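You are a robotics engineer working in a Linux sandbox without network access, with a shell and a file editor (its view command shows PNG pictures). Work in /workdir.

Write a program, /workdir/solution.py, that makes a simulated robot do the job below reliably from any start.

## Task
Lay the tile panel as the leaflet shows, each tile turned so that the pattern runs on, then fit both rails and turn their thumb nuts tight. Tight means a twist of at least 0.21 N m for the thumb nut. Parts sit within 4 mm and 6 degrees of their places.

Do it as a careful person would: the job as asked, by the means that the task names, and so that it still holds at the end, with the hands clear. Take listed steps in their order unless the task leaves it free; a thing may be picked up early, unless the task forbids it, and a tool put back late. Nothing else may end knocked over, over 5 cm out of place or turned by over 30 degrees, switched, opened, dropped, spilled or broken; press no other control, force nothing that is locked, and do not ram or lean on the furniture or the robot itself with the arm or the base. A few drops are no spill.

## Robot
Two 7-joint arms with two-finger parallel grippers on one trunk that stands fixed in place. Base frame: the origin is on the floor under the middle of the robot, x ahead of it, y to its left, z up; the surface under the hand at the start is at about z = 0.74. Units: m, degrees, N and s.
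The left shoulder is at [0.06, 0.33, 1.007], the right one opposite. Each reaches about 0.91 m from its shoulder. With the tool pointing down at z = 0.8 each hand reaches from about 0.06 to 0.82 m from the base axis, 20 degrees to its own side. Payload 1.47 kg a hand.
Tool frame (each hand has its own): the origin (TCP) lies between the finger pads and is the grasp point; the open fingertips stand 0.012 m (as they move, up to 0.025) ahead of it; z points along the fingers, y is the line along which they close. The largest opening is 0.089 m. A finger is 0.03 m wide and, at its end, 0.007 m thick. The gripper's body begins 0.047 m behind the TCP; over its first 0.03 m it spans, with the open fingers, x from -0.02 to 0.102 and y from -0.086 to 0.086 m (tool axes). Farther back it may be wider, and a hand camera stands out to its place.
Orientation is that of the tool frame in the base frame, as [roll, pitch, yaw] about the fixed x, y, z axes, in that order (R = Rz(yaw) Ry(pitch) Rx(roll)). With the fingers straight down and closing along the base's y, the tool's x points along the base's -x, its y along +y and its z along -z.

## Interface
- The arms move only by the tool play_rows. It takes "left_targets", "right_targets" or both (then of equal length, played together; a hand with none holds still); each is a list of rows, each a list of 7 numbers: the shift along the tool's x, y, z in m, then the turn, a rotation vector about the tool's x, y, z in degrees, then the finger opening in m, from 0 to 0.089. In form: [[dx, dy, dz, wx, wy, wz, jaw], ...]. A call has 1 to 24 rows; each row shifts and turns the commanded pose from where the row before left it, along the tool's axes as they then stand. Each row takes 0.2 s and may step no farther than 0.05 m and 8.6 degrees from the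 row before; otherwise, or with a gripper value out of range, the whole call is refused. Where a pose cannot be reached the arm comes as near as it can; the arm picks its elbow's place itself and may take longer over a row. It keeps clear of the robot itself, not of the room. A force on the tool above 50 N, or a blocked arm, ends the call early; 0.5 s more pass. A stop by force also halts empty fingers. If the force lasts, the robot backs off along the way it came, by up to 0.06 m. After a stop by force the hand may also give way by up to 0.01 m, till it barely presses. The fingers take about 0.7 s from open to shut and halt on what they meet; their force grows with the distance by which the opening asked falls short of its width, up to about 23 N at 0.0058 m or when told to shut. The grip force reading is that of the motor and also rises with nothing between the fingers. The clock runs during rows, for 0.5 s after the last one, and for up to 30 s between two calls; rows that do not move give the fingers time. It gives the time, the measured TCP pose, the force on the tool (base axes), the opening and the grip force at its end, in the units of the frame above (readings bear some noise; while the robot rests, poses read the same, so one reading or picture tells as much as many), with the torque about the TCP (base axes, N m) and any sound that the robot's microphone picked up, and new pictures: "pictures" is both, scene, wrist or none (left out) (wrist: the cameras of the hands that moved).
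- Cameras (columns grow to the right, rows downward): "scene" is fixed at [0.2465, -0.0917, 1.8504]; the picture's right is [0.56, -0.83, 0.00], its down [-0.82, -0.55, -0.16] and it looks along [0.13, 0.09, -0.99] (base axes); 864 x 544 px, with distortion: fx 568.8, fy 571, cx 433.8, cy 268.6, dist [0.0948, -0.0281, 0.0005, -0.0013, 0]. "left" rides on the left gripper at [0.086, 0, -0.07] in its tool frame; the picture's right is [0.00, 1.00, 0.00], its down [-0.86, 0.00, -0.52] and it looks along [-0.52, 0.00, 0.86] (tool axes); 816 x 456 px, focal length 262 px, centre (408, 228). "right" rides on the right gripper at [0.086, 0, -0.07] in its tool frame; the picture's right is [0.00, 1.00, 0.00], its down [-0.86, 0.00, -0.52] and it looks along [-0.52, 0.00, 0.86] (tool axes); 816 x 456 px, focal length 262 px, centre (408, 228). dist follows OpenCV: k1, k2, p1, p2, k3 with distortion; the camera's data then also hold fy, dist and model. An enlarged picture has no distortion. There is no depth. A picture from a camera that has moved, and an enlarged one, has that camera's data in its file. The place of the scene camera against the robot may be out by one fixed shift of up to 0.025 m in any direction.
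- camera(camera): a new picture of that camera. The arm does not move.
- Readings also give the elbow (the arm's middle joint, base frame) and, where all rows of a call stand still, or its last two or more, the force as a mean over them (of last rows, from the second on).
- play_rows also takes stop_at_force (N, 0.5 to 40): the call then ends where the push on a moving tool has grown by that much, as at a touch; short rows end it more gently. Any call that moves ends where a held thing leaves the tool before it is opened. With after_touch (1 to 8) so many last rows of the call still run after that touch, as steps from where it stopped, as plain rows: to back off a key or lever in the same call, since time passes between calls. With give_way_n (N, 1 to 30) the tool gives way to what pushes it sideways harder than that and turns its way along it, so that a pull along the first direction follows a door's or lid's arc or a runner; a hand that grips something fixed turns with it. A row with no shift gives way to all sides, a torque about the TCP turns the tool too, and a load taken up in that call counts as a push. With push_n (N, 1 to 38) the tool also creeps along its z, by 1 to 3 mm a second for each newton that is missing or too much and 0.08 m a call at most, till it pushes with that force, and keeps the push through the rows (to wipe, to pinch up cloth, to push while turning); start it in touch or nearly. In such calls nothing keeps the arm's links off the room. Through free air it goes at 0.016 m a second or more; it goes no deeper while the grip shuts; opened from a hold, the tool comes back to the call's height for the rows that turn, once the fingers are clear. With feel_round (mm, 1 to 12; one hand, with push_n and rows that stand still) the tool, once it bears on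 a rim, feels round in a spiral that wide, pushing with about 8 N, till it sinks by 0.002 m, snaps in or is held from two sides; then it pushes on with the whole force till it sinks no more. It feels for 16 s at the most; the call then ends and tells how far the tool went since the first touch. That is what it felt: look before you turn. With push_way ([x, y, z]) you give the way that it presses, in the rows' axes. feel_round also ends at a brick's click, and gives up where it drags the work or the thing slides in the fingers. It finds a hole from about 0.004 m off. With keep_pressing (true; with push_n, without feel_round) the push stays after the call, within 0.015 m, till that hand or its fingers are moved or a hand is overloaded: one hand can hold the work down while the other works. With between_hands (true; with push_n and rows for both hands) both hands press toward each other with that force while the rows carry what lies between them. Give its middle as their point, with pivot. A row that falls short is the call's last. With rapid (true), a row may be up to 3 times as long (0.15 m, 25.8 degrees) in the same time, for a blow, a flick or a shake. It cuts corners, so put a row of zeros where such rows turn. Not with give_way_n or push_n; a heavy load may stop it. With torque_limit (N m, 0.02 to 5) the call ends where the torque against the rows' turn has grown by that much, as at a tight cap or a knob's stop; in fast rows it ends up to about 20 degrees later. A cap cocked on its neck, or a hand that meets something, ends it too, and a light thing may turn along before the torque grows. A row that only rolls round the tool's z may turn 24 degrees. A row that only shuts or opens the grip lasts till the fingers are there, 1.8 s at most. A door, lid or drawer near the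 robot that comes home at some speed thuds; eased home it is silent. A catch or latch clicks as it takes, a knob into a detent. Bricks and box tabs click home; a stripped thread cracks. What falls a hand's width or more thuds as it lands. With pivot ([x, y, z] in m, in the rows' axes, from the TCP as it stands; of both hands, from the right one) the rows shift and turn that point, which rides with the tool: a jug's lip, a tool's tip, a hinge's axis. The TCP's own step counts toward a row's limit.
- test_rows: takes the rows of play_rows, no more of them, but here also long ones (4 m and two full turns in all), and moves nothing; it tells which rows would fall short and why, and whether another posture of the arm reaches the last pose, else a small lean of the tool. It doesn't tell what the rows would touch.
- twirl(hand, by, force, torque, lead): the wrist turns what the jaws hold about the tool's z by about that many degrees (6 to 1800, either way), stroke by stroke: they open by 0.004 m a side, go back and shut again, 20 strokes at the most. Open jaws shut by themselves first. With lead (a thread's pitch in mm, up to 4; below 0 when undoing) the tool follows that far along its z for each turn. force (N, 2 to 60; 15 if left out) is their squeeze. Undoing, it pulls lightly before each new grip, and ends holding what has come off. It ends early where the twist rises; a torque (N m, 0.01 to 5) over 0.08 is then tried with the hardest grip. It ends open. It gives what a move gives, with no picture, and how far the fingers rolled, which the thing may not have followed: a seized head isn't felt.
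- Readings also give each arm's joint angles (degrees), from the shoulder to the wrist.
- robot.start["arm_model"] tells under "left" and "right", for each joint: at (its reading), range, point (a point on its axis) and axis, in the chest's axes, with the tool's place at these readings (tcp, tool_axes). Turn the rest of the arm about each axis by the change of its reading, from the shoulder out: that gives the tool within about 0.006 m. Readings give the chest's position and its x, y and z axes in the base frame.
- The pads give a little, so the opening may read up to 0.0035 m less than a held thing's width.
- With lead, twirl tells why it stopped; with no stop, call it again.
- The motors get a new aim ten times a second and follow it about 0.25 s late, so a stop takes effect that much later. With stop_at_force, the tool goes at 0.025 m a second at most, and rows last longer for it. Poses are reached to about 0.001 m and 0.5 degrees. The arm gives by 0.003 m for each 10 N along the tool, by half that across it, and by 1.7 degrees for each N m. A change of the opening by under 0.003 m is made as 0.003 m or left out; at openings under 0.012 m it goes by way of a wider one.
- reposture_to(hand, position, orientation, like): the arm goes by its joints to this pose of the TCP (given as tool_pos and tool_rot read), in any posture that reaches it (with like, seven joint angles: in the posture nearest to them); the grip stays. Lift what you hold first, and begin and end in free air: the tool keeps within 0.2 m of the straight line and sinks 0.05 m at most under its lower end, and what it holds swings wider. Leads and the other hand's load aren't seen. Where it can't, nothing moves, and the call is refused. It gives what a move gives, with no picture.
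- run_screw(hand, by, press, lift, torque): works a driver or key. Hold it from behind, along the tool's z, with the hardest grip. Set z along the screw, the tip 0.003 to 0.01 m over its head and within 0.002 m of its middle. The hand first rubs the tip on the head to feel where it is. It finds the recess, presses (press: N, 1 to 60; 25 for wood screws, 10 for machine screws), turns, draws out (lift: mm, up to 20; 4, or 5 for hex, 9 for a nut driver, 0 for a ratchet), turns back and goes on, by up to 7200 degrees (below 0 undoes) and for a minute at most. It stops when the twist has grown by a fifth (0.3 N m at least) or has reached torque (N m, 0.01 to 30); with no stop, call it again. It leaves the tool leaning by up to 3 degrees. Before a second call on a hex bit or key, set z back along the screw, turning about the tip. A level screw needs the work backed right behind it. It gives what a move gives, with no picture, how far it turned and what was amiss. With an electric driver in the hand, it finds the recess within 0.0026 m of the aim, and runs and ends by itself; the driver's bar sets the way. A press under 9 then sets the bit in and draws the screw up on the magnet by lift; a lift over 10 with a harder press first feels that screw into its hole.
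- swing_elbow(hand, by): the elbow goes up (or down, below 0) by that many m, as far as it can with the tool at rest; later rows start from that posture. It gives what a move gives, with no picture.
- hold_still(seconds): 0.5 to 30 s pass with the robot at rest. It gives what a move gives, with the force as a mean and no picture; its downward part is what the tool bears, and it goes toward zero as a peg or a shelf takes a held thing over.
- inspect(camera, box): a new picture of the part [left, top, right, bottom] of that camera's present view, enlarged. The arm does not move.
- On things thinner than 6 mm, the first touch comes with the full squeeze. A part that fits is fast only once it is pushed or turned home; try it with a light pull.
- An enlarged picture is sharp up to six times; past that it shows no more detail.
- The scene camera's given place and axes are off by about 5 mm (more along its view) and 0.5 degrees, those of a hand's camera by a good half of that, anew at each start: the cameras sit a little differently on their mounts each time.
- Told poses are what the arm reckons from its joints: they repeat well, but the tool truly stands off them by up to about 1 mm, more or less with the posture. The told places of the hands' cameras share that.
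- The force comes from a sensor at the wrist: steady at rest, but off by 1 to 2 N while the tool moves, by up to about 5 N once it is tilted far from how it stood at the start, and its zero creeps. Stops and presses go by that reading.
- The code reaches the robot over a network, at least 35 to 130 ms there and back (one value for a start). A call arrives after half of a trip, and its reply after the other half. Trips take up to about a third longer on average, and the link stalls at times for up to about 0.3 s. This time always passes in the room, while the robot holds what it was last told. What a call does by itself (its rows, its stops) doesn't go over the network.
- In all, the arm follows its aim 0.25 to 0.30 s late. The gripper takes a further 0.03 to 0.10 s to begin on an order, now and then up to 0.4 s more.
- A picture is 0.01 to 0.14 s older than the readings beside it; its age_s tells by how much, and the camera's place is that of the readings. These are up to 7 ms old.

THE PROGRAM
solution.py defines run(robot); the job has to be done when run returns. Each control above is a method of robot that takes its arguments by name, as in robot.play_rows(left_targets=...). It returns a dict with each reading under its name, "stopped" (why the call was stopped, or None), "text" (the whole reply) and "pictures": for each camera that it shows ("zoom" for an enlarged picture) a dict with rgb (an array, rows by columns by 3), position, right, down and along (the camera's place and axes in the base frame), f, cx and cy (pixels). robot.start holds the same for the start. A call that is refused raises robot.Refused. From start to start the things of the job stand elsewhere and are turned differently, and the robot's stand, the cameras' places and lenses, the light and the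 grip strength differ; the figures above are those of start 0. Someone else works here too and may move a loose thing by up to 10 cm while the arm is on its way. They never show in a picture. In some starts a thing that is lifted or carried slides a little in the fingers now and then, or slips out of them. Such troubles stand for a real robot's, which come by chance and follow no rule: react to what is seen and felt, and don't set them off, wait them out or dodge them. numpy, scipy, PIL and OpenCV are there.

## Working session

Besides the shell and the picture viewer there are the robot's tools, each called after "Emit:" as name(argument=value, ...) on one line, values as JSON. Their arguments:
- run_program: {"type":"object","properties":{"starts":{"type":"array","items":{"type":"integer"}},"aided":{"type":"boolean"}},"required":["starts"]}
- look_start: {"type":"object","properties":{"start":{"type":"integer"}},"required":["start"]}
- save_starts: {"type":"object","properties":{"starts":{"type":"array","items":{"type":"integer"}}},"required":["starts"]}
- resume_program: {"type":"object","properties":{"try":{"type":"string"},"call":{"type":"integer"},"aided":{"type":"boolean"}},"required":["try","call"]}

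Start 0 reads:
time: 0.0
left_tool_pos: [0.4826, 0.3095, 1.0407]
left_tool_rot: [179.9, 0.2, 179.9]
left_wrist_force: [0.0, 0.0, 0.0]
left_torque: [0.0, 0.0, 0.0]
left_grip_width: 0.0887
left_grasp_force: 0.1
left_joint angles: [72.9, -24.6, -58.7, 115.7, -21.4, 78.4, -159.0]
left_elbow: [0.074, 0.4358, 1.2851]
right_tool_pos: [0.4438, -0.133, 1.0135]
right_tool_rot: [-180.0, 0.1, 179.9]
right_wrist_force: [0.0, 0.0, 0.0]
right_torque: [0.0, 0.0, 0.0]
right_grip_width: 0.0887
right_grasp_force: 0.1
right_joint angles: [53.8, -9.8, -24.7, 118.8, -4.4, 70.1, -149.1]
right_elbow: [0.0759, -0.3451, 1.3039]
chest position: [-0.0001, 0.0, 1.007]
chest axes: [[1.0, 0.0, 0.0], [0.0, 1.0, 0.0], [0.0, 0.0, 1.0]]
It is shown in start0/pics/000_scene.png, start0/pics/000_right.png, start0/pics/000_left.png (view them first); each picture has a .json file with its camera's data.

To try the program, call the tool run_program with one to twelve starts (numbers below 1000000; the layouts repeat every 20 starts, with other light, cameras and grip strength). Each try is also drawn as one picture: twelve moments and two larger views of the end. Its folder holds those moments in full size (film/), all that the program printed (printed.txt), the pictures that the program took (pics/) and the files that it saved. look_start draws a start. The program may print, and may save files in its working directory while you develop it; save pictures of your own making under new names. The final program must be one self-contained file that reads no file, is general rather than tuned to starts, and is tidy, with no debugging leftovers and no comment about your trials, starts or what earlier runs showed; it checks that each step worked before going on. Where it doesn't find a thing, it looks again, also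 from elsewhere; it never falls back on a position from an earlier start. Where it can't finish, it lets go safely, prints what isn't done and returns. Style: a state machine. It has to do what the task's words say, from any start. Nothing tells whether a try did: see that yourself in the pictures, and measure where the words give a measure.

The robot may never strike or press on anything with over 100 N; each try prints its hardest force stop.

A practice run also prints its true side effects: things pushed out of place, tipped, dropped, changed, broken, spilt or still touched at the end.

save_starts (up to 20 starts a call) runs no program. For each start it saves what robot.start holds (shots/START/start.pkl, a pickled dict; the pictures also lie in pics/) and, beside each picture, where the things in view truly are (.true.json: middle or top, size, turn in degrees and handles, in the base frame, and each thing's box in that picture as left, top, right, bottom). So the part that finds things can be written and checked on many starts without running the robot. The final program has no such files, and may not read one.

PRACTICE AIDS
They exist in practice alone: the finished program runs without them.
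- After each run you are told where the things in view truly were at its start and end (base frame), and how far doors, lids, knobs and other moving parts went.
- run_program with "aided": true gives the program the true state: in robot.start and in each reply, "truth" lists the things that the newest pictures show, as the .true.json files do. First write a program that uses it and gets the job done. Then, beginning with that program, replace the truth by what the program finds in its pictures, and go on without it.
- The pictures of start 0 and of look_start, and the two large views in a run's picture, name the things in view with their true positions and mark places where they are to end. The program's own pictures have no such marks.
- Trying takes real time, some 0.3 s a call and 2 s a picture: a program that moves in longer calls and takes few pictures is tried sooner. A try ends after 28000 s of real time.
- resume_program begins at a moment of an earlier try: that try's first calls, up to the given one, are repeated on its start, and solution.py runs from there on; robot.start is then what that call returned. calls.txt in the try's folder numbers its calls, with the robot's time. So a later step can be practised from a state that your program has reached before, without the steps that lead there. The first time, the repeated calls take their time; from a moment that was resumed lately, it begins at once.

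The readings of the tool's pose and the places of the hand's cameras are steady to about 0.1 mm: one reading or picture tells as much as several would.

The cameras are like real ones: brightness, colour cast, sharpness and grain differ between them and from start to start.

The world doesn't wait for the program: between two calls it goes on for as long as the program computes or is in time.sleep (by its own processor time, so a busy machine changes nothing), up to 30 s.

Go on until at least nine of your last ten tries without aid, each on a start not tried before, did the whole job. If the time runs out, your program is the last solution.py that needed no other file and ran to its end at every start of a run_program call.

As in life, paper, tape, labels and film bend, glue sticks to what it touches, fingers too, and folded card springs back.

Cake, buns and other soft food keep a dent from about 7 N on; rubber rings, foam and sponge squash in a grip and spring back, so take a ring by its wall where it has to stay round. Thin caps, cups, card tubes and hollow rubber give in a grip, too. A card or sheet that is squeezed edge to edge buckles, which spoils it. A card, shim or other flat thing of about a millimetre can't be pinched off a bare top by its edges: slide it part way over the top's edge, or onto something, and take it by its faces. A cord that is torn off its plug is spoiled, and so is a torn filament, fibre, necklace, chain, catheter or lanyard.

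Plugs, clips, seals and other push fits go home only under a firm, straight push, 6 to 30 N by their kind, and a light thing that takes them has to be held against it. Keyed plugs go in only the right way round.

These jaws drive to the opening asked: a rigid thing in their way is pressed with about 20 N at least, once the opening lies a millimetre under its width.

```bash
cd /workdir; ls -laR . | head -50; cat start0/pics/*.json; nproc; free -g; python3 -c "import cv2, scipy, numpy, sys; print(cv2.__version__, scipy.__version__, numpy.__version__, sys.version)"
```

```text
.:
total 16
drwxr-xr-x  4 agent agent 4096 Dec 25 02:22 .
drwxr-xr-x 22 root  root  4096 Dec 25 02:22 ..
drwxr-xr-x  2 agent agent 4096 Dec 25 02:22 pics
drwxr-xr-x  3 agent agent 4096 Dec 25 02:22 start0

./pics:
total 8
drwxr-xr-x 2 agent agent 4096 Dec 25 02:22 .
drwxr-xr-x 4 agent agent 4096 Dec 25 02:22 ..

./start0:
total 12
drwxr-xr-x 3 agent agent 4096 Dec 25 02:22 .
drwxr-xr-x 4 agent agent 4096 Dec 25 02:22 ..
drwxr-xr-x 2 agent agent 4096 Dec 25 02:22 pics

./start0/pics:
total 1728
drwxr-xr-x 2 agent agent   4096 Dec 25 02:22 .
drwxr-xr-x 3 agent agent   4096 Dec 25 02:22 ..
-rw-r--r-- 1 agent agent    195 Jan  1  1970 000_left.json
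-rw-r--r-- 1 agent agent 525447 Jan  1  1970 000_left.png
-rw-r--r-- 1 agent agent    195 Jan  1  1970 000_right.json
-rw-r--r-- 1 agent agent 527633 Jan  1  1970 000_right.png
-rw-r--r-- 1 agent agent    277 Jan  1  1970 000_scene.json
-rw-r--r-- 1 agent agent 691309 Jan  1  1970 000_scene.png
{"position": [0.3949, 0.3094, 1.1102], "right": [0.0023, 1.0, 0.0023], "down": [0.8557, -0.0031, 0.5174], "along": [0.5174, 0.0008, -0.8557], "f": 262.4, "cx": 408.0, "cy": 228.0, "age_s": 0.112}{"position": [0.357, -0.1324, 1.0836], "right": [0.0009, 1.0, 0.0019], "down": [0.8563, -0.0017, 0.5165], "along": [0.5165, 0.0011, -0.8563], "f": 262.4, "cx": 408.0, "cy": 228.0, "age_s": 0.132}{"position": [0.2465, -0.0917, 1.8504], "right": [0.5554, -0.8316, 0.0], "down": [-0.821, -0.5484, -0.1591], "along": [0.1323, 0.0884, -0.9873], "f": 568.8, "cx": 433.8, "cy": 268.6, "fy": 571.0, "dist": [0.0948, -0.0281, 0.0005, -0.0013, 0], "model": "radial", "age_s": 0.113}2
               total        used        free      shared  buff/cache   available
Mem:               3           0           3           0           0           3
Swap:              0           0           0
4.12.0 1.16.1 2.3.5 3.13.15 (main, Aug  5 2026, 12:25:43) [GCC 15.3.0]
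```

View /workdir/start0/pics/000_scene.png

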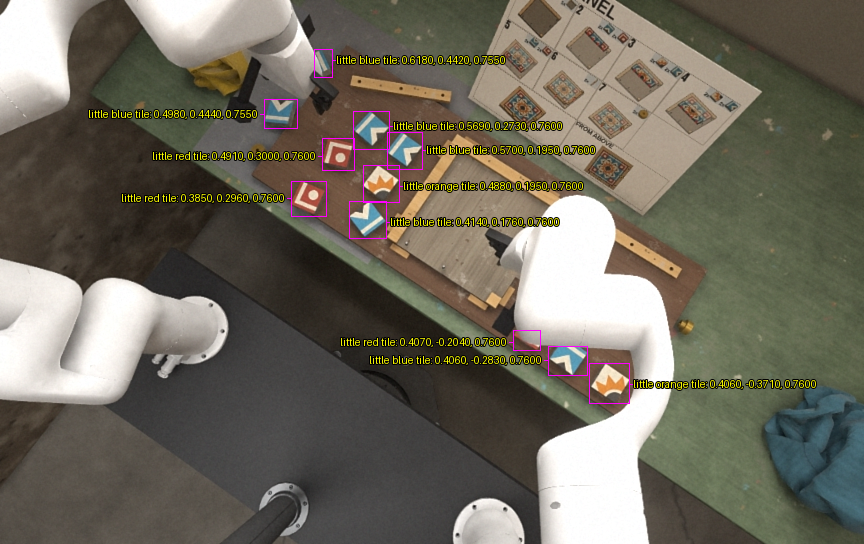

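View /workdir/start0/pics/000_right.png

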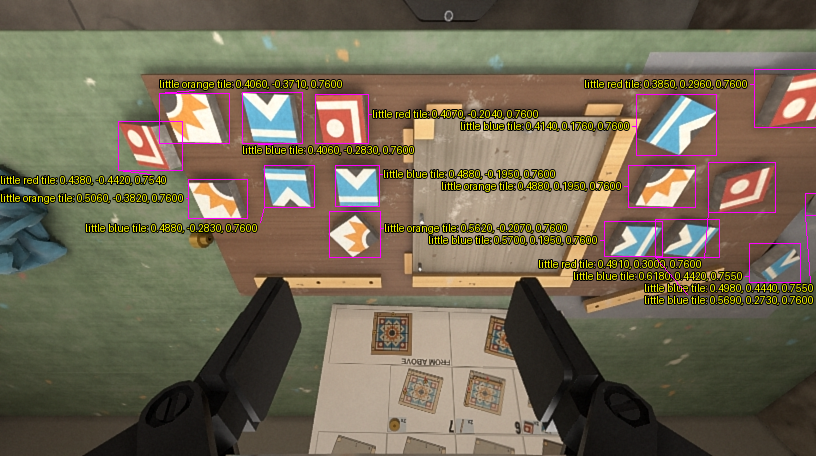

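View /workdir/start0/pics/000_left.png

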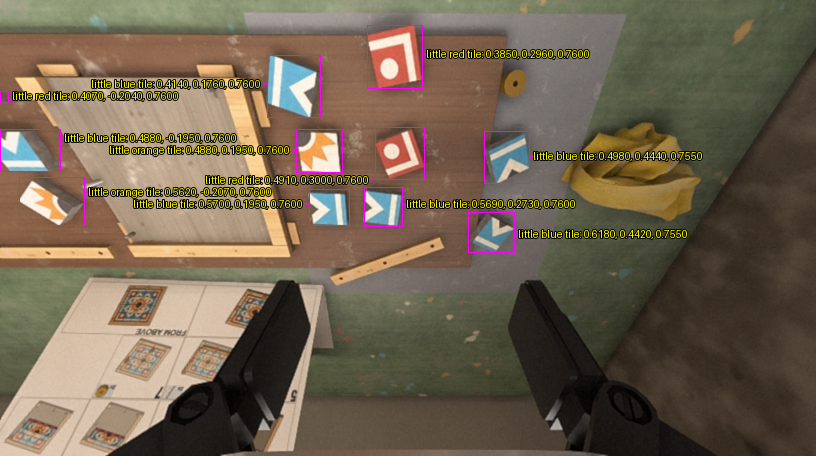

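Emit:
save_starts(starts=[0,1,2,3,4,5,6,7])

```text
shots/0: start.pkl, pics/000_scene.true.json, pics/000_right.true.json, pics/000_left.true.json
shots/1: start.pkl, pics/000_scene.true.json, pics/000_right.true.json, pics/000_left.true.json
shots/2: start.pkl, pics/000_scene.true.json, pics/000_right.true.json, pics/000_left.true.json
shots/3: start.pkl, pics/000_scene.true.json, pics/000_right.true.json, pics/000_left.true.json
shots/4: start.pkl, pics/000_scene.true.json, pics/000_right.true.json, pics/000_left.true.json
shots/5: start.pkl, pics/000_scene.true.json, pics/000_right.true.json, pics/000_left.true.json
shots/6: start.pkl, pics/000_scene.true.json, pics/000_right.true.json, pics/000_left.true.json
shots/7: start.pkl, pics/000_scene.true.json, pics/000_right.true.json, pics/000_left.true.json
```

Emit:
look_start(start=1)

```text
time: 0.0
left_tool_pos: [0.3981, 0.3558, 1.0393]
left_tool_rot: [180.0, 0.0, -179.9]
left_wrist_force: [0.0, 0.0, 0.0]
left_torque: [0.0, 0.0, 0.0]
left_grip_width: 0.0887
left_grasp_force: 0.1
left_joint angles: [-56.2, -37.7, 39.0, 129.8, 22.9, 81.9, 153.0]
left_elbow: [0.0061, 0.19, 1.2641]
right_tool_pos: [0.4582, -0.0631, 1.0209]
right_tool_rot: [-180.0, 0.0, -179.9]
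right_wrist_force: [0.0, 0.0, 0.0]
right_torque: [0.0, 0.0, 0.0]
right_grip_width: 0.0887
right_grasp_force: 0.0
right_joint angles: [28.6, 0.2, 5.3, 107.8, 0.0, 71.9, -146.2]
right_elbow: [0.105, -0.3001, 1.3]
chest position: [0.0001, -0.0001, 1.007]
chest axes: [[1.0, 0.0004, 0.0], [-0.0004, 1.0, 0.0], [0.0, 0.0, 1.0]]
pictures: runs/002_start1/pics/000_scene.png, runs/002_start1/pics/000_right.png, runs/002_start1/pics/000_left.png
```

```bash
cd /workdir; ls -R shots/0 runs; cat shots/0/pics/000_scene.true.json | head -100; python3 -c "
import pickle
s=pickle.load(open('shots/0/start.pkl','rb'))
for k,v in s.items():
    if k=='pictures':
        for c,p in v.items(): print(c,{a:(b if a!='rgb' else b.shape) for a,b in p.items()})
    else: print(k,repr(v)[:3000])
"
```

```text
runs:
002_start1

runs/002_start1:
pics

runs/002_start1/pics:
000_left.json
000_left.png
000_right.json
000_right.png
000_scene.json
000_scene.png

shots/0:
pics
start.pkl

shots/0/pics:
000_left.json
000_left.png
000_left.true.json
000_right.json
000_right.png
000_right.true.json
000_scene.json
000_scene.png
000_scene.true.json
{"time_s": 0.0, "things": [{"name": "little red tile", "centre": [0.491, 0.3, 0.76], "size": [0.05, 0.05, 0.016], "yaw": -70.0, "tilt": 0, "foot_top_z": [0.752, 0.768], "box": [322, 138, 354, 170]}, {"name": "little blue tile", "centre": [0.618, 0.442, 0.755], "size": [0.05, 0.05, 0.016], "yaw": -122.0, "tilt": 13, "foot_top_z": [0.74, 0.771], "box": [314, 49, 332, 77]}, {"name": "little blue tile", "centre": [0.414, 0.176, 0.76], "size": [0.05, 0.05, 0.016], "yaw": 161.0, "tilt": 0, "foot_top_z": [0.752, 0.768], "box": [349, 201, 386, 238]}, {"name": "little red tile", "centre": [0.407, -0.204, 0.76], "size": [0.05, 0.05, 0.016], "yaw": 1.0, "tilt": 0, "foot_top_z":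 [0.752, 0.768], "box": [513, 330, 540, 350]}, {"name": "little blue tile", "centre": [0.406, -0.283, 0.76], "size": [0.05, 0.05, 0.016], "yaw": -92.0, "tilt": 0, "foot_top_z": [0.752, 0.768], "box": [548, 346, 587, 375]}, {"name": "little orange tile", "centre": [0.406, -0.371, 0.76], "size": [0.05, 0.05, 0.016], "yaw": -91.0, "tilt": 0, "foot_top_z": [0.752, 0.768], "box": [589, 363, 629, 403]}, {"name": "little orange tile", "centre": [0.488, 0.195, 0.76], "size": [0.05, 0.05, 0.016], "yaw": -92.0, "tilt": 0, "foot_top_z": [0.752, 0.768], "box": [363, 165, 399, 202]}, {"name": "little blue tile", "centre": [0.488, -0.283, 0.76], "size": [0.05, 0.05, 0.016], "yaw": 88.0, "tilt": 0, "foot_top_z": [0.752, 0.768]}, {"name": "little blue tile", "centre": [0.57, 0.195, 0.76], "size": [0.05, 0.05, 0.016], "yaw": -3.0, "tilt": 0, "foot_top_z": [0.752, 0.768], "box": [387, 132, 422, 169]}, {"name": "little orange tile", "centre": [0.506, -0.382, 0.76], "size": [0.05, 0.05, 0.016], "yaw": -179.0, "tilt": 0, "foot_top_z": [0.752, 0.768]}, {"name": "little orange tile", "centre": [0.562, -0.207, 0.76], "size": [0.05, 0.05, 0.016], "yaw": 126.0, "tilt": 0, "foot_top_z": [0.752, 0.768]}, {"name": "little blue tile", "centre": [0.498, 0.444, 0.755], "size": [0.05, 0.05, 0.016], "yaw": 114.0, "tilt": 13, "foot_top_z": [0.74, 0.77], "box": [264, 99, 297, 128]}, {"name": "little red tile", "centre": [0.385, 0.296, 0.76], "size": [0.05, 0.05, 0.016], "yaw": 11.0, "tilt": 0, "foot_top_z": [0.752, 0.768], "box": [291, 181, 326, 216]}, {"name": "little blue tile", "centre": [0.569, 0.273, 0.76], "size": [0.05, 0.05, 0.016], "yaw": -8.0, "tilt": 0, "foot_top_z": [0.752, 0.768], "box": [353, 111, 389, 149]}, {"name": "little blue tile", "centre": [0.488, -0.195, 0.76], "size": [0.05, 0.05, 0.016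], "yaw": -90.0, "tilt": 0, "foot_top_z": [0.752, 0.768]}, {"name": "little red tile", "centre": [0.438, -0.442, 0.754], "size": [0.05, 0.05, 0.016], "yaw": -93.0, "tilt": 15, "foot_top_z": [0.74, 0.769]}]}stopped None
text 'time: 0.0\nleft_tool_pos: [0.4826, 0.3095, 1.0407]\nleft_tool_rot: [179.9, 0.2, 179.9]\nleft_wrist_force: [0.0, 0.0, 0.0]\nleft_torque: [0.0, 0.0, 0.0]\nleft_grip_width: 0.0887\nleft_grasp_force: 0.1\nleft_joint angles: [72.9, -24.6, -58.7, 115.7, -21.4, 78.4, -159.0]\nleft_elbow: [0.074, 0.4358, 1.2851]\nright_tool_pos: [0.4438, -0.133, 1.0135]\nright_tool_rot: [-180.0, 0.1, 179.9]\nright_wrist_force: [0.0, 0.0, 0.0]\nright_torque: [0.0, 0.0, 0.0]\nright_grip_width: 0.0887\nright_grasp_force: 0.1\nright_joint angles: [53.8, -9.8, -24.7, 118.8, -4.4, 70.1, -149.1]\nright_elbow: [0.0759, -0.3451, 1.3039]\nchest position: [-0.0001, 0.0, 1.007]\nchest axes: [[1.0, 0.0, 0.0], [0.0, 1.0, 0.0], [0.0, 0.0, 1.0]]'
time 0.0
left_tool_pos [0.4826, 0.3095, 1.0407]
left_tool_rot [179.9, 0.2, 179.9]
left_wrist_force [0.0, 0.0, 0.0]
left_torque [0.0, 0.0, 0.0]
left_grip_width 0.0887
left_grasp_force 0.1
left_joint angles [72.9, -24.6, -58.7, 115.7, -21.4, 78.4, -159.0]
left_elbow [0.074, 0.4358, 1.2851]
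right_tool_pos [0.4438, -0.133, 1.0135]
right_tool_rot [-180.0, 0.1, 179.9]
right_wrist_force [0.0, 0.0, 0.0]
right_torque [0.0, 0.0, 0.0]
right_grip_width 0.0887
right_grasp_force 0.1
right_joint angles [53.8, -9.8, -24.7, 118.8, -4.4, 70.1, -149.1]
right_elbow [0.0759, -0.3451, 1.3039]
chest position [-0.0001, 0.0, 1.007]
chest axes [[1.0, 0.0, 0.0], [0.0, 1.0, 0.0], [0.0, 0.0, 1.0]]
scene {'position': array([ 0.2465, -0.0917,  1.8504]), 'right': array([ 0.5554, -0.8316,  0.    ]), 'down': array([-0.821 , -0.5484, -0.1591]), 'along': array([ 0.1323,  0.0884, -0.9873]), 'f': 568.8, 'cx': 433.8, 'cy': 268.6, 'fy': 571.0, 'dist': array([ 0.0948, -0.0281,  0.0005, -0.0013,  0.    ]), 'model': 'radial', 'age_s': 0.113, 'rgb': (544, 864, 3)}
right {'position': array([ 0.357 , -0.1324,  1.0836]), 'right': array([9.0e-04, 1.0e+00, 1.9e-03]), 'down': array([ 0.8563, -0.0017,  0.5165]), 'along': array([ 0.5165,  0.0011, -0.8563]), 'f': 262.4, 'cx': 408.0, 'cy': 228.0, 'age_s': 0.132, 'rgb': (456, 816, 3)}
left {'position': array([0.3949, 0.3094, 1.1102]), 'right': array([0.0023, 1.    , 0.0023]), 'down': array([ 0.8557, -0.0031,  0.5174]), 'along': array([ 5.174e-01,  8.000e-04, -8.557e-01]), 'f': 262.4, 'cx': 408.0, 'cy': 228.0, 'age_s': 0.112, 'rgb': (456, 816, 3)}
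arm_model {'left': {'at': [72.85, -24.59, -58.71, 115.68, -21.39, 78.39, -159.05], 'range': [[-175.0, 175.0], [-116.0, 118.0], [-175.0, 175.0], [-3.0, 181.0], [-175.0, 175.0], [-95.0, 178.0], [-175.0, 175.0]], 'point': [[0.06, 0.33, 0.0], [0.06, 0.33, 0.0], [0.0241, 0.4465, 0.2664], [0.0742, 0.436, 0.2778], [0.411, 0.3366, 0.2803], [0.411, 0.3366, 0.2803], [0.4822, 0.3094, 0.1835]], 'axis': [[0.0, 0.0, -1.0], [0.9556, 0.2948, 0.0], [0.1227, -0.3976, -0.9093], [0.2672, 0.8956, -0.3556], [-0.9146, 0.3519, 0.1992], [0.3595, 0.9332, 0.0019], [-0.0027, -0.001, 1.0]], 'slides': [False, False, False, False, False, False, False], 'tcp': [0.4826, 0.3095, 0.0337], 'tool_axes': [[-1.0, 0.002, -0.0027], [0.002, 1.0, 0.001], [0.0027, 0.001, -1.0]]}, 'right': {'at': [53.76, -9.82, -24.74, 118.82, -4.36, 70.08, -149.12], 'range': [[-175.0, 175.0], [-116.0, 118.0], [-175.0, 175.0], [-3.0, 181.0], [-175.0, 175.0], [-95.0, 178.0], [-175.0, 175.0]], 'point': [[0.06, -0.33, 0.0], [0.06, -0.33, 0.0], [0.0305, -0.3703, 0.2887], [0.076, -0.3454, 0.2968], [0.3782, -0.1719, 0.2533], [0.3782, -0.1719, 0.2533], [0.4436, -0.1329, 0.1564]], 'axis': [[0.0, 0.0, 1.0], [-0.8066, 0.5911, 0.0], [-0.1008, -0.1376, 0.9853], [-0.4888, 0.8695, 0.0714], [0.8078, 0.482, -0.3393], [-0.5124, 0.8588, -0.0001], [0.0013, 0.0007, -1.0]], 'slides': [False, False, False, False, False, False, False], 'tcp': [0.4437, -0.1328, 0.0066], 'tool_axes': [[-1.0, 0.0009, -0.0013], [0.0009, 1.0, 0.0007], [0.0013, 0.0007, -1.0]]}}
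```

View /workdir/runs/002_start1/pics/000_scene.png

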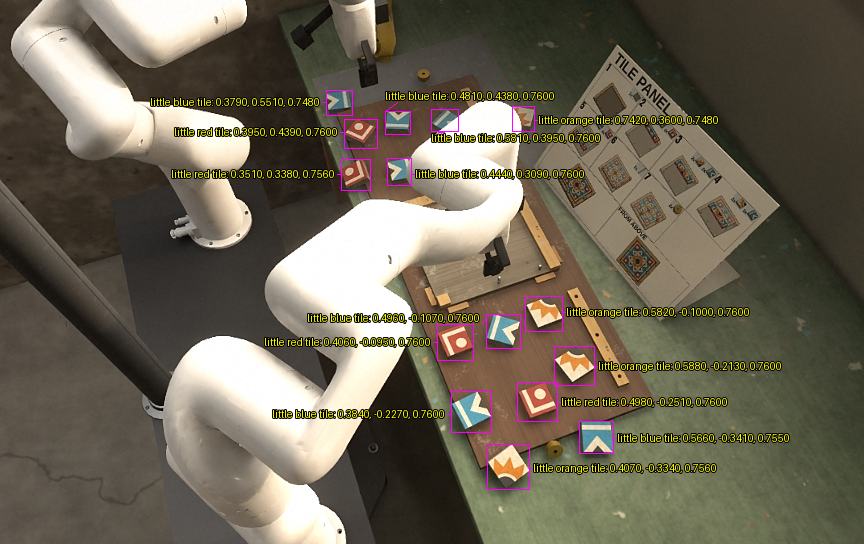

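```bash
cd /workdir; mkdir -p tmp; python3 -c "
import pickle, numpy as np, cv2
ims=[]
for i in range(8):
    s=pickle.load(open(f'shots/{i}/start.pkl','rb'))
    ims.append(s['pictures']['scene']['rgb'])
    p=s['pictures']['scene']; print(i,p['position'],p['along'],p['f'],p['rgb'].shape,s['left_tool_pos'],s['right_tool_pos'],s['chest position'], s['pictures']['left']['f'],s['pictures']['left']['rgb'].shape, s['left_joint angles'], s['right_joint angles'])
im=np.vstack([np.hstack(ims[2:4]),np.hstack(ims[4:6]),np.hstack(ims[6:8])])
cv2.imwrite('tmp/a.png',im[...,::-1])
"
```

```text
0 [ 0.2465 -0.0917  1.8504] [ 0.1323  0.0884 -0.9873] 568.8 (544, 864, 3) [0.4826, 0.3095, 1.0407] [0.4438, -0.133, 1.0135] [-0.0001, 0.0, 1.007] 262.4 (456, 816, 3) [72.9, -24.6, -58.7, 115.7, -21.4, 78.4, -159.0] [53.8, -9.8, -24.7, 118.8, -4.4, 70.1, -149.1]
1 [ 0.1916 -0.6116  1.9829] [ 0.1793  0.4718 -0.8633] 719.7 (544, 864, 3) [0.3981, 0.3558, 1.0393] [0.4582, -0.0631, 1.0209] [0.0001, -0.0001, 1.007] 262.4 (456, 816, 3) [-56.2, -37.7, 39.0, 129.8, 22.9, 81.9, 153.0] [28.6, 0.2, 5.3, 107.8, 0.0, 71.9, -146.2]
2 [ 0.3272 -0.334   1.7987] [ 0.1042  0.2751 -0.9557] 559.5 (544, 864, 3) [0.4227, 0.1878, 1.0233] [0.4426, -0.1352, 1.006] [0.0, 0.0, 1.0071] 262.4 (456, 816, 3) [38.7, -17.8, -15.2, 125.1, -4.8, 72.2, -154.3] [53.6, -10.2, -24.9, 120.4, -4.4, 68.7, -149.4]
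3 [ 0.2243 -0.6997  1.4164] [ 0.2286  0.726  -0.6485] 537.5 (544, 864, 3) [0.3522, 0.3, 1.0954] [0.4604, -0.0455, 1.0073] [0.0, 0.0001, 1.007] 262.4 (456, 816, 3) [56.6, -45.0, -31.4, 126.1, -21.7, 94.1, -148.4] [27.0, 2.8, 8.6, 107.0, -0.5, 70.3, -144.4]
4 [0.0951 0.0039 1.8666] [ 0.1927  0.1414 -0.971 ] 533.6 (544, 864, 3) [0.3622, 0.289, 1.1006] [0.4623, -0.0254, 1.0469] [0.0001, 0.0001, 1.0072] 262.4 (456, 816, 3) [45.5, -38.0, -25.0, 124.4, -15.1, 90.9, -154.8] [28.9, 4.9, 8.7, 98.0, -0.8, 77.1, -142.3]
5 [ 0.243  -0.0945  1.8543] [ 0.1635  0.2159 -0.9626] 511.7 (544, 864, 3) [0.3631, 0.2865, 1.1006] [0.3904, -0.0297, 1.0903] [0.0001, -0.0, 1.0071] 262.4 (456, 816, 3) [68.7, -46.7, -36.7, 123.0, -26.0, 96.6, -141.7] [39.3, -6.2, 2.8, 103.5, 0.3, 82.7, -138.0]
6 [ 0.0726 -0.3177  2.1284] [ 0.245   0.2226 -0.9436] 719.7 (544, 864, 3) [0.4156, 0.2027, 1.0733] [0.3733, -0.1192, 1.0963] [0.0001, 0.0, 1.0069] 262.4 (456, 816, 3) [37.7, -20.5, -14.9, 119.2, -5.1, 80.6, -155.5] [59.8, -20.8, -20.8, 114.9, -7.3, 84.8, -138.9]
7 [ 0.0081 -0.1226  1.7653] [ 0.4319  0.0881 -0.8976] 719.7 (544, 864, 3) [0.4202, 0.1934, 1.0306] [0.4067, -0.2204, 1.0573] [0.0001, -0.0001, 1.0068] 262.4 (456, 816, 3) [38.6, -18.8, -15.5, 124.7, -5.1, 73.5, -154.6] [78.0, -35.5, -45.0, 122.9, -24.6, 84.6, -138.8]
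```

View /workdir/tmp/a.png

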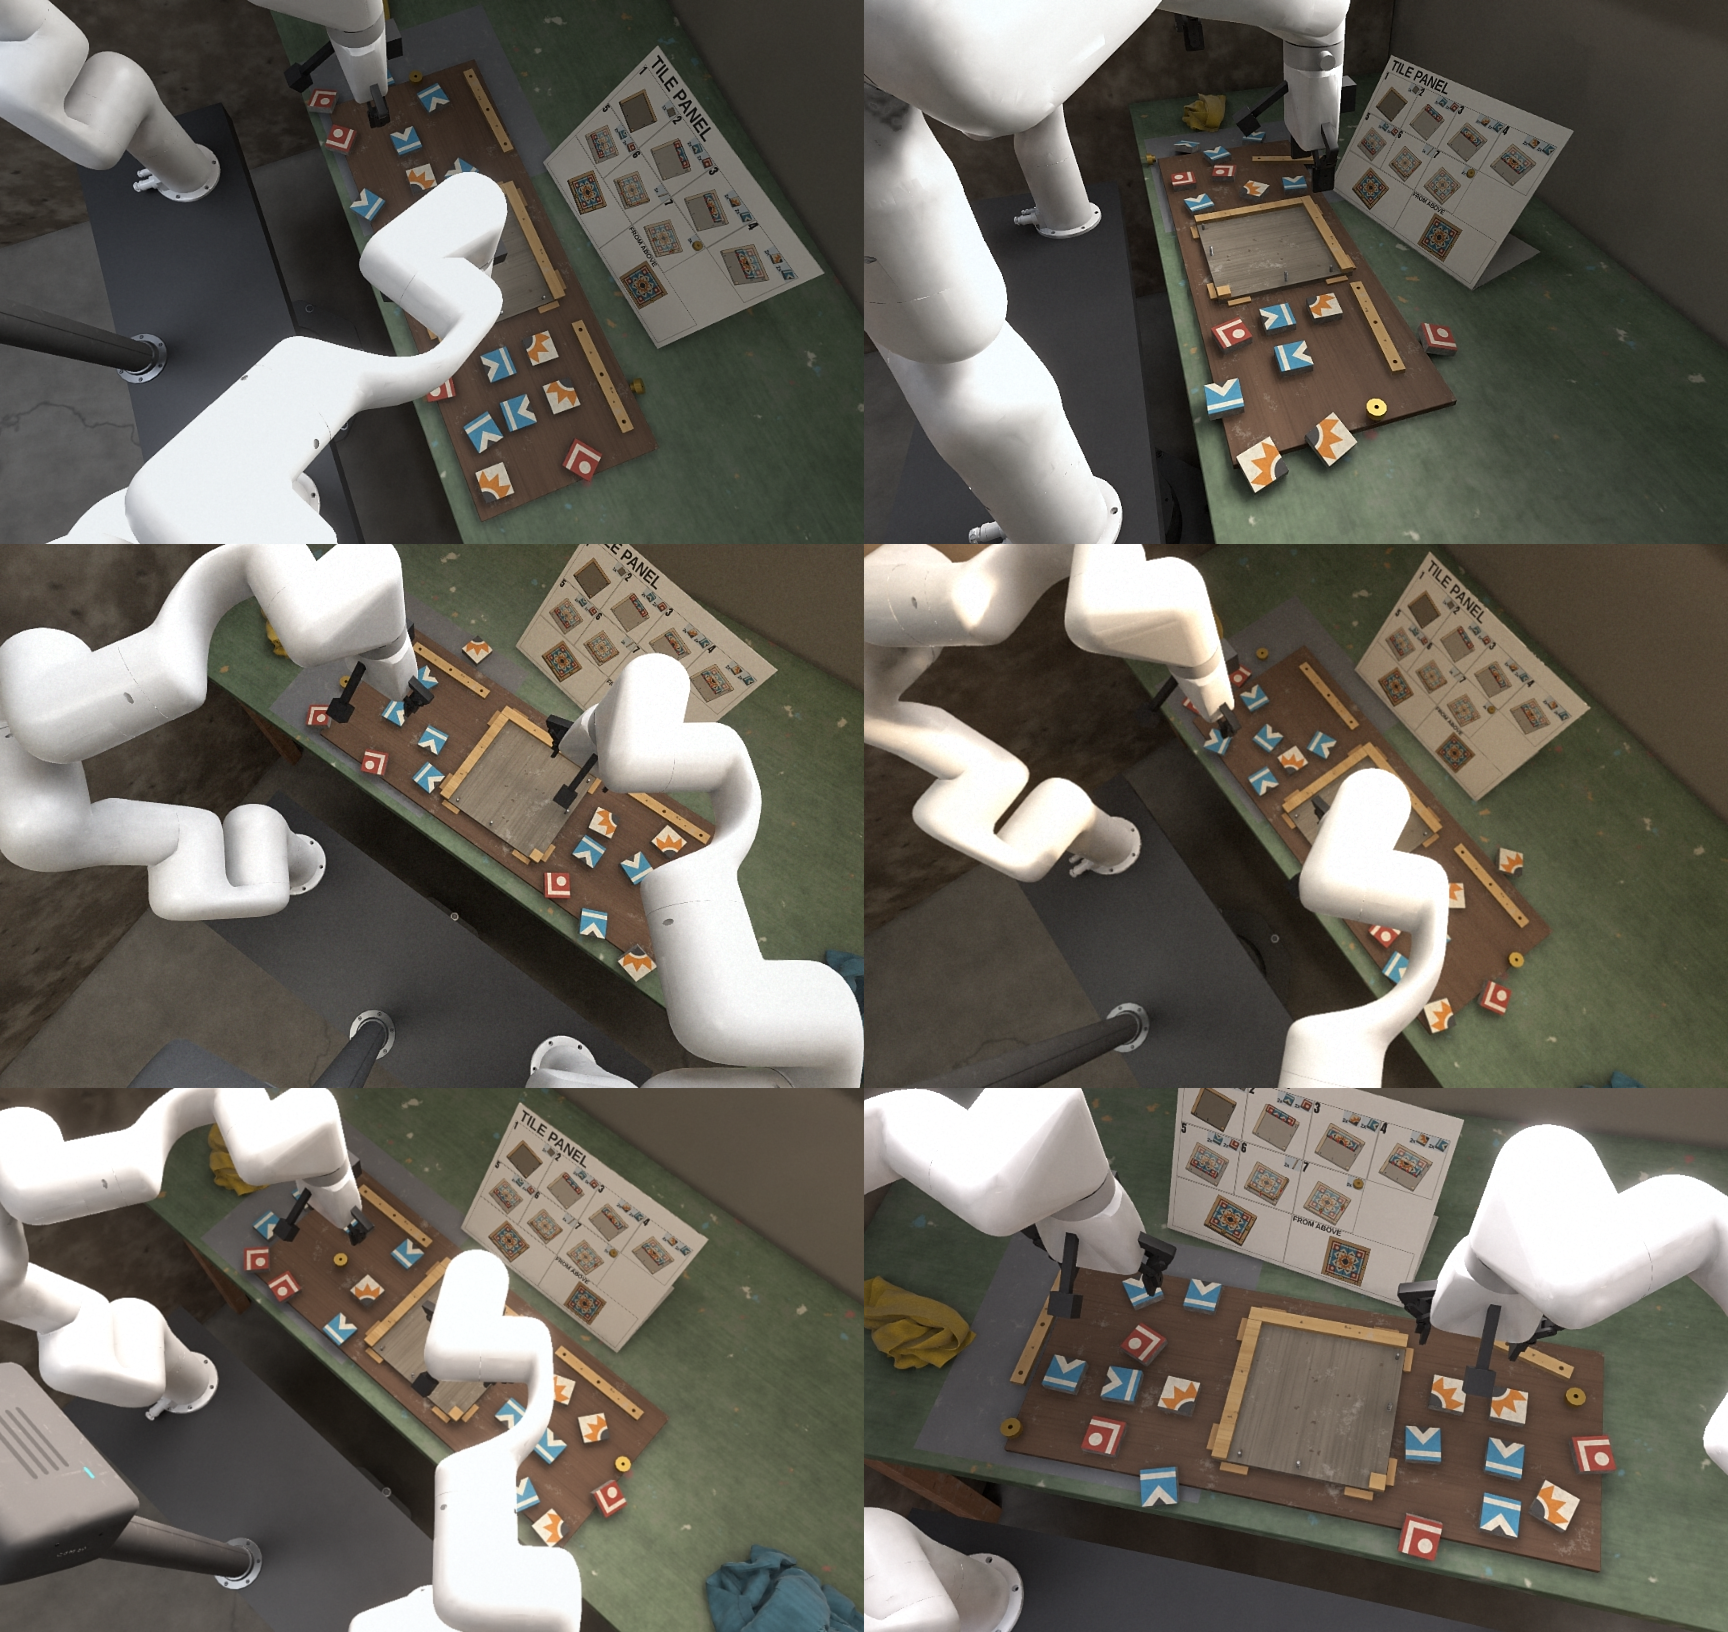

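```bash
cd /workdir; cat > helpers.py <<'EOF'
import numpy as np, cv2, pickle
from scipy.spatial.transform import Rotation as Rot

def rot_down(yaw, pitch=0.0):
    return Rot.from_euler('z', yaw, degrees=True) * Rot.from_euler('y', pitch, degrees=True) * Rot.from_euler('xyz', [180, 0, 180], degrees=True)

class Arm:
    def __init__(s, robot, side):
        s.robot, s.side = robot, side
        s.p = np.array(robot.start[side+'_tool_pos']); s.R = Rot.from_euler('xyz', robot.start[side+'_tool_rot'], degrees=True)
        s.jaw = 0.089
    def rows(s, p, R, jaw, step=0.045, ang=8):
        p = np.array(p, float)
        rv = (s.R.inv()*R).as_rotvec(degrees=True)
        n = int(max(1, np.ceil(np.linalg.norm(p-s.p)/step), np.ceil(np.linalg.norm(rv)/ang)))
        out = []
        for i in range(n):
            Ri = s.R*Rot.from_rotvec(rv*i/n, degrees=True)
            out.append([*map(float,Ri.inv().apply((p-s.p)/n)), *map(float,rv/n), jaw])
        return out
    def move(s, p, R=None, jaw=None, step=0.045, **kw):
        R = s.R if R is None else R
        jaw = s.jaw if jaw is None else jaw
        rows = s.rows(p, R, jaw, step)
        for i in range(0, len(rows), 24):
            r = s.robot.play_rows(**{s.side+'_targets': rows[i:i+24]}, **kw)
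        s.p, s.R, s.jaw = np.array(p, float), R, jaw
        if r['stopped']:
            s.p = np.array(r[s.side+'_tool_pos'])
        print(s.side, p, '->', r[s.side+'_tool_pos'], r[s.side+'_tool_rot'], r[s.side+'_joint angles'], r[s.side+'_wrist_force'], r['stopped'])
        return r
EOF
cat helpers.py > solution.py; cat >> solution.py <<'EOF'

def run(robot):
    L, R = Arm(robot,'left'), Arm(robot,'right')
    L.move([0.35,0.55,1.1])
    R.move([0.35,-0.5,1.1])
    r=robot.camera(camera='scene')
    print(r['text'])
    r=robot.inspect(camera='scene', box=[460,0,770,220])
    print(r['text'], {k:v for k,v in r['pictures']['zoom'].items() if k!='rgb'})
    robot.inspect(camera='scene', box=[550,120,680,210])
    robot.inspect(camera='scene', box=[370,120,630,350])
    r=R.move([0.62,0.0,0.98], rot_down(0,-20))
    robot.camera(camera='right')
    robot.inspect(camera='right', box=[250,50,570,260])
    r=R.move([0.52,0.0,0.90], rot_down(0,0))
    print(r['text'])
    robot.camera(camera='right')
    r=R.move([0.52,0.0,0.90], rot_down(0,31))
    robot.camera(camera='right')
    robot.inspect(camera='right', box=[208,28,608,328])
    r=R.move([0.6,-0.3,0.85], rot_down(0,0))
    robot.camera(camera='right')
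    robot.inspect(camera='right', box=[208,28,608,328])
    print(robot.start.keys())
    print(robot.start.get('truth'))
EOF
```

```text
(no output)
```

Emit:
run_program(starts=[0], aided=true)

```text
start 0: the program ran to its end; ended at 16 s after 17 calls; force stops 0; side effects: none; picture: runs/003_start0/film.png
truly, at the start (base frame, m): little red tile middle [0.491, 0.3, 0.76], turned -70.0 degrees; little blue tile middle [0.618, 0.442, 0.755], turned -122.0 degrees; little blue tile middle [0.414, 0.176, 0.76], turned 161.0 degrees; little red tile middle [0.407, -0.204, 0.76], turned 1.0 degrees; little blue tile middle [0.406, -0.283, 0.76], turned -92.0 degrees; little orange tile middle [0.406, -0.371, 0.76], turned -91.0 degrees; little orange tile middle [0.488, 0.195, 0.76], turned -92.0 degrees; little blue tile middle [0.488, -0.283, 0.76], turned 88.0 degrees; little blue tile middle [0.57, 0.195, 0.76], turned -3.0 degrees; little orange tile middle [0.506, -0.382, 0.76], turned -179.0 degrees; little orange tile middle [0.562, -0.207, 0.76], turned 126.0 degrees; little blue tile middle [0.498, 0.444, 0.755], turned 114.0 degrees; little red tile middle [0.385, 0.296, 0.76], turned 11.0 degrees; little blue tile middle [0.569, 0.273, 0.76], turned -8.0 degrees; little blue tile middle [0.488, -0.195, 0.76], turned -90.0 degrees; little red tile middle [0.438, -0.442, 0.754], turned -93.0 degrees
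truly, at the end (base frame, m): little red tile middle [0.491, 0.3, 0.76], turned -70.0 degrees; little blue tile middle [0.618, 0.442, 0.755], turned -122.0 degrees; little blue tile middle [0.414, 0.176, 0.76], turned 161.0 degrees; little red tile middle [0.407, -0.204, 0.76], turned 1.0 degrees; little blue tile middle [0.406, -0.283, 0.76], turned -92.0 degrees; little orange tile middle [0.406, -0.371, 0.76], turned -91.0 degrees; little orange tile middle [0.488, 0.195, 0.76], turned -92.0 degrees; little blue tile middle [0.488, -0.283, 0.76], turned 88.0 degrees; little blue tile middle [0.57, 0.195, 0.76], turned -3.0 degrees; little orange tile middle [0.506, -0.382, 0.76], turned -179.0 degrees; little orange tile middle [0.562, -0.207, 0.76], turned 126.0 degrees; little blue tile middle [0.498, 0.444, 0.755], turned 114.0 degrees; little red tile middle [0.385, 0.296, 0.76], turned 11.0 degrees; little blue tile middle [0.569, 0.273, 0.76], turned -8.0 degrees; little blue tile middle [0.488, -0.195, 0.76], turned -90.0 degrees; little red tile middle [0.438, -0.442, 0.754], turned -93.0 degrees
t_torque', 'right_grip_width', 'right_grasp_force', 'right_joint angles', 'right_elbow', 'chest position', 'chest axes', 'truth', 'pictures', 'arm_model'])
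[{'name': 'little red tile', 'centre': [0.491, 0.3, 0.76], 'size': [0.05, 0.05, 0.016], 'yaw': -70.0, 'tilt': 0, 'foot_top_z': [0.752, 0.768]}, {'name': 'little blue tile', 'centre': [0.618, 0.442, 0.755], 'size': [0.05, 0.05, 0.016], 'yaw': -122.0, 'tilt': 13, 'foot_top_z': [0.74, 0.771]}, {'name': 'little blue tile', 'centre': [0.414, 0.176, 0.76], 'size': [0.05, 0.05, 0.016], 'yaw': 161.0, 'tilt': 0, 'foot_top_z': [0.752, 0.768]}, {'name': 'little red tile', 'centre': [0.407, -0.204, 0.76], 'size': [0.05, 0.05, 0.016], 'yaw': 1.0, 'tilt': 0, 'foot_top_z': [0.752, 0.768]}, {'name': 'little blue tile', 'centre': [0.406, -0.283, 0.76], 'size': [0.05, 0.05, 0.016], 'yaw': -92.0, 'tilt': 0, 'foot_top_z': [0.752, 0.768]}, {'name': 'little orange tile', 'centre': [0.406, -0.371, 0.76], 'size': [0.05, 0.05, 0.016], 'yaw': -91.0, 'tilt': 0, 'foot_top_z': [0.752, 0.768]}, {'name': 'little orange tile', 'centre': [0.488, 0.195, 0.76], 'size': [0.05, 0.05, 0.016], 'yaw': -92.0, 'tilt': 0, 'foot_top_z': [0.752, 0.768]}, {'name': 'little blue tile', 'centre': [0.488, -0.283, 0.76], 'size': [0.05, 0.05, 0.016], 'yaw': 88.0, 'tilt': 0, 'foot_top_z': [0.752, 0.768]}, {'name': 'little blue tile', 'centre': [0.57, 0.195, 0.76], 'size': [0.05, 0.05, 0.016], 'yaw': -3.0, 'tilt': 0, 'foot_top_z': [0.752, 0.768]}, {'name': 'little orange tile', 'centre': [0.506, -0.382, 0.76], 'size': [0.05, 0.05, 0.016], 'yaw': -179.0, 'tilt': 0, 'foot_top_z': [0.752, 0.768]}, {'name': 'little orange tile', 'centre': [0.562, -0.207, 0.76], 'size': [0.05, 0.05, 0.016], 'yaw': 126.0, 'tilt': 0, 'foot_top_z': [0.752, 0.768]}, {'name': 'little blue tile', 'centre': [0.498, 0.444, 0.755], 'size': [0.05, 0.05, 0.016], 'yaw': 114.0, 'tilt': 13, 'foot_top_z': [0.74, 0.77]}, {'name': 'little red tile', 'centre': [0.385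, 0.296, 0.76], 'size': [0.05, 0.05, 0.016], 'yaw': 11.0, 'tilt': 0, 'foot_top_z': [0.752, 0.768]}, {'name': 'little blue tile', 'centre': [0.569, 0.273, 0.76], 'size': [0.05, 0.05, 0.016], 'yaw': -8.0, 'tilt': 0, 'foot_top_z': [0.752, 0.768]}, {'name': 'little blue tile', 'centre': [0.488, -0.195, 0.76], 'size': [0.05, 0.05, 0.016], 'yaw': -90.0, 'tilt': 0, 'foot_top_z': [0.752, 0.768]}, {'name': 'little red tile', 'centre': [0.438, -0.442, 0.754], 'size': [0.05, 0.05, 0.016], 'yaw': -93.0, 'tilt': 15, 'foot_top_z': [0.74, 0.769]}]
```

```bash
cd /workdir; ls -R runs/003_start0; cut -c1-600 runs/003_start0/printed.txt; cat runs/003_start0/calls.txt
```

```text
runs/003_start0:
calls.txt
film
film.png
pics
printed.txt
solution.py

runs/003_start0/film:
00_0s.png
01_0s.png
02_5s.png
03_5s.png
04_5s.png
05_5s.png
06_5s.png
07_11s.png
08_11s.png
09_11s.png
10_16s.png
11_16s.png

runs/003_start0/pics:
000_left.json
000_left.png
000_right.json
000_right.png
000_scene.json
000_scene.png
004_scene.json
004_scene.png
005_zoom.json
005_zoom.png
006_zoom.json
006_zoom.png
007_zoom.json
007_zoom.png
009_right.json
009_right.png
010_zoom.json
010_zoom.png
013_right.json
013_right.png
015_right.json
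015_right.png
016_zoom.json
016_zoom.png
018_right.json
018_right.png
019_zoom.json
019_zoom.png
left [0.35, 0.55, 1.1] -> [0.3491, 0.5498, 1.0998] [-179.9, 0.4, 179.9] [60.0, -63.8, -49.1, 112.0, -47.1, 111.9, -169.3] [0.5, -0.3, 0.3] None
right [0.35, -0.5, 1.1] -> [0.3509, -0.4986, 1.1006] [-180.0, 0.1, 179.9] [54.2, -56.7, -46.2, 117.1, -38.8, 105.3, -167.6] [-0.1, 0.1, 0.0] None
taken
2.52 times; it has an f, cx and cy of its own {'position': array([ 0.2465, -0.0917,  1.8504]), 'right': array([ 0.5554, -0.8316,  0.    ]), 'down': array([-0.821 , -0.5484, -0.1591]), 'along': array([ 0.1323,  0.0884, -0.9873]), 'f': 1435.5, 'cx': -14.0, 'cy': 663.0, 'age_s': 0.125}
right [0.62, 0.0, 0.98] -> [0.6202, 0.0027, 0.9803] [-179.9, 20.0, -179.9] [169.4, -37.5, -118.7, 87.3, -51.5, 64.5, -119.4] [-0.1, -0.4, 0.8] None
right [0.52, 0.0, 0.9] -> [0.5209, 0.0006, 0.8998] [180.0, -0.1, 180.0] [164.8, -40.9, -114.3, 97.0, -39.7, 69.0, -119.4] [-0.1, 0.1, 0.1] None
time: 11.0
left_tool_pos: [0.3496, 0.5495, 1.0999]
left_tool_rot: [179.9, 0.1, 180.0]
left_wrist_force: [0.1, 0.1, 0.3]
left_torque: [-0.01, 0.02, -0.01]
left_grip_width: 0.0887
left_grasp_force: 0.2
left_joint angles: [60.2, -63.4, -49.2, 111.8, -47.1, 112.0, -169.3]
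left_elbow: [-0.028, 0.5638, 1.169]
right_tool_pos: [0.5209, 0.0006, 0.8998]
right_tool_rot: [180.0, -0.1, 180.0]
right_wrist_force: [-0.1, 0.1, 0.1]
right_torque: [-0.02, -0.01, 0.0]
right_grip_width: 0.0887
right_grasp_force: 0.1
right_joint angles: [164.8, -40.9, -114.3, 97.0, -39.7, 69.0, -119.4]
right_elbow: [0.274, -0.3378, 1.2141]
right joints allow a turn about the tool's z of: [300.0, -60.0]
chest position: [-0.0001, 0.0, 1.007]
chest axes: [[1.0, 0.0, 0.0], [0.0, 1.0, 0.0], [0.0, 0.0, 1.0]]
right [0.52, 0.0, 0.9] -> [0.5191, 0.0012, 0.9006] [179.8, -27.7, -179.9] [175.1, -73.7, -93.8, 59.9, -50.0, 109.8, -119.6] [-0.1, 0.0, 0.1] None
right [0.6, -0.3, 0.85] -> [0.6026, -0.2995, 0.8544] [-179.9, 3.5, 179.9] [119.3, -73.0, -88.2, 106.7, -75.7, 84.5, -133.9] [0.1, 0.1, 0.1] None
dict_keys(['stopped', 'text', 'time', 'left_tool_pos', 'left_tool_rot', 'left_wrist_force', 'left_torque', 'left_grip_width', 'left_grasp_force', 'left_joint angles', 'left_elbow', 'right_tool_pos', 'right_tool_rot', 'right_wrist_force', 'right_torque', 'right_grip_width', 'right_grasp_force', 'right_joint angles', 'right_elbow', 'chest position', 'chest axes', 'truth', 'pictures', 'arm_model'])
[{'name': 'little red tile', 'centre': [0.491, 0.3, 0.76], 'size': [0.05, 0.05, 0.016], 'yaw': -70.0, 'tilt': 0, 'foot_top_z': [0.752, 0.768]}, {'name': 'little blue tile', 'centre': [0.618, 0.442, 0.755], 'size': [0.05, 0.05, 0.016], 'yaw': -122.0, 'tilt': 13, 'foot_top_z': [0.74, 0.771]}, {'name': 'little blue tile', 'centre': [0.414, 0.176, 0.76], 'size': [0.05, 0.05, 0.016], 'yaw': 161.0, 'tilt': 0, 'foot_top_z': [0.752, 0.768]}, {'name': 'little red tile', 'centre': [0.407, -0.204, 0.76], 'size': [0.05, 0.05, 0.016], 'yaw': 1.0, 'tilt': 0, 'foot_top_z': [0.752, 0.768]}, {'name': 'little b
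1 2.0 s play_rows
2 5.2 s play_rows
3 5.3 s camera
4 5.3 s inspect
5 5.4 s inspect
6 5.4 s inspect
7 8.7 s play_rows
8 8.7 s camera
9 8.8 s inspect
10 11.0 s play_rows
11 11.0 s camera
12 13.2 s play_rows
13 13.3 s camera
14 13.4 s inspect
15 15.7 s play_rows
16 15.8 s camera
17 15.8 s inspect
```

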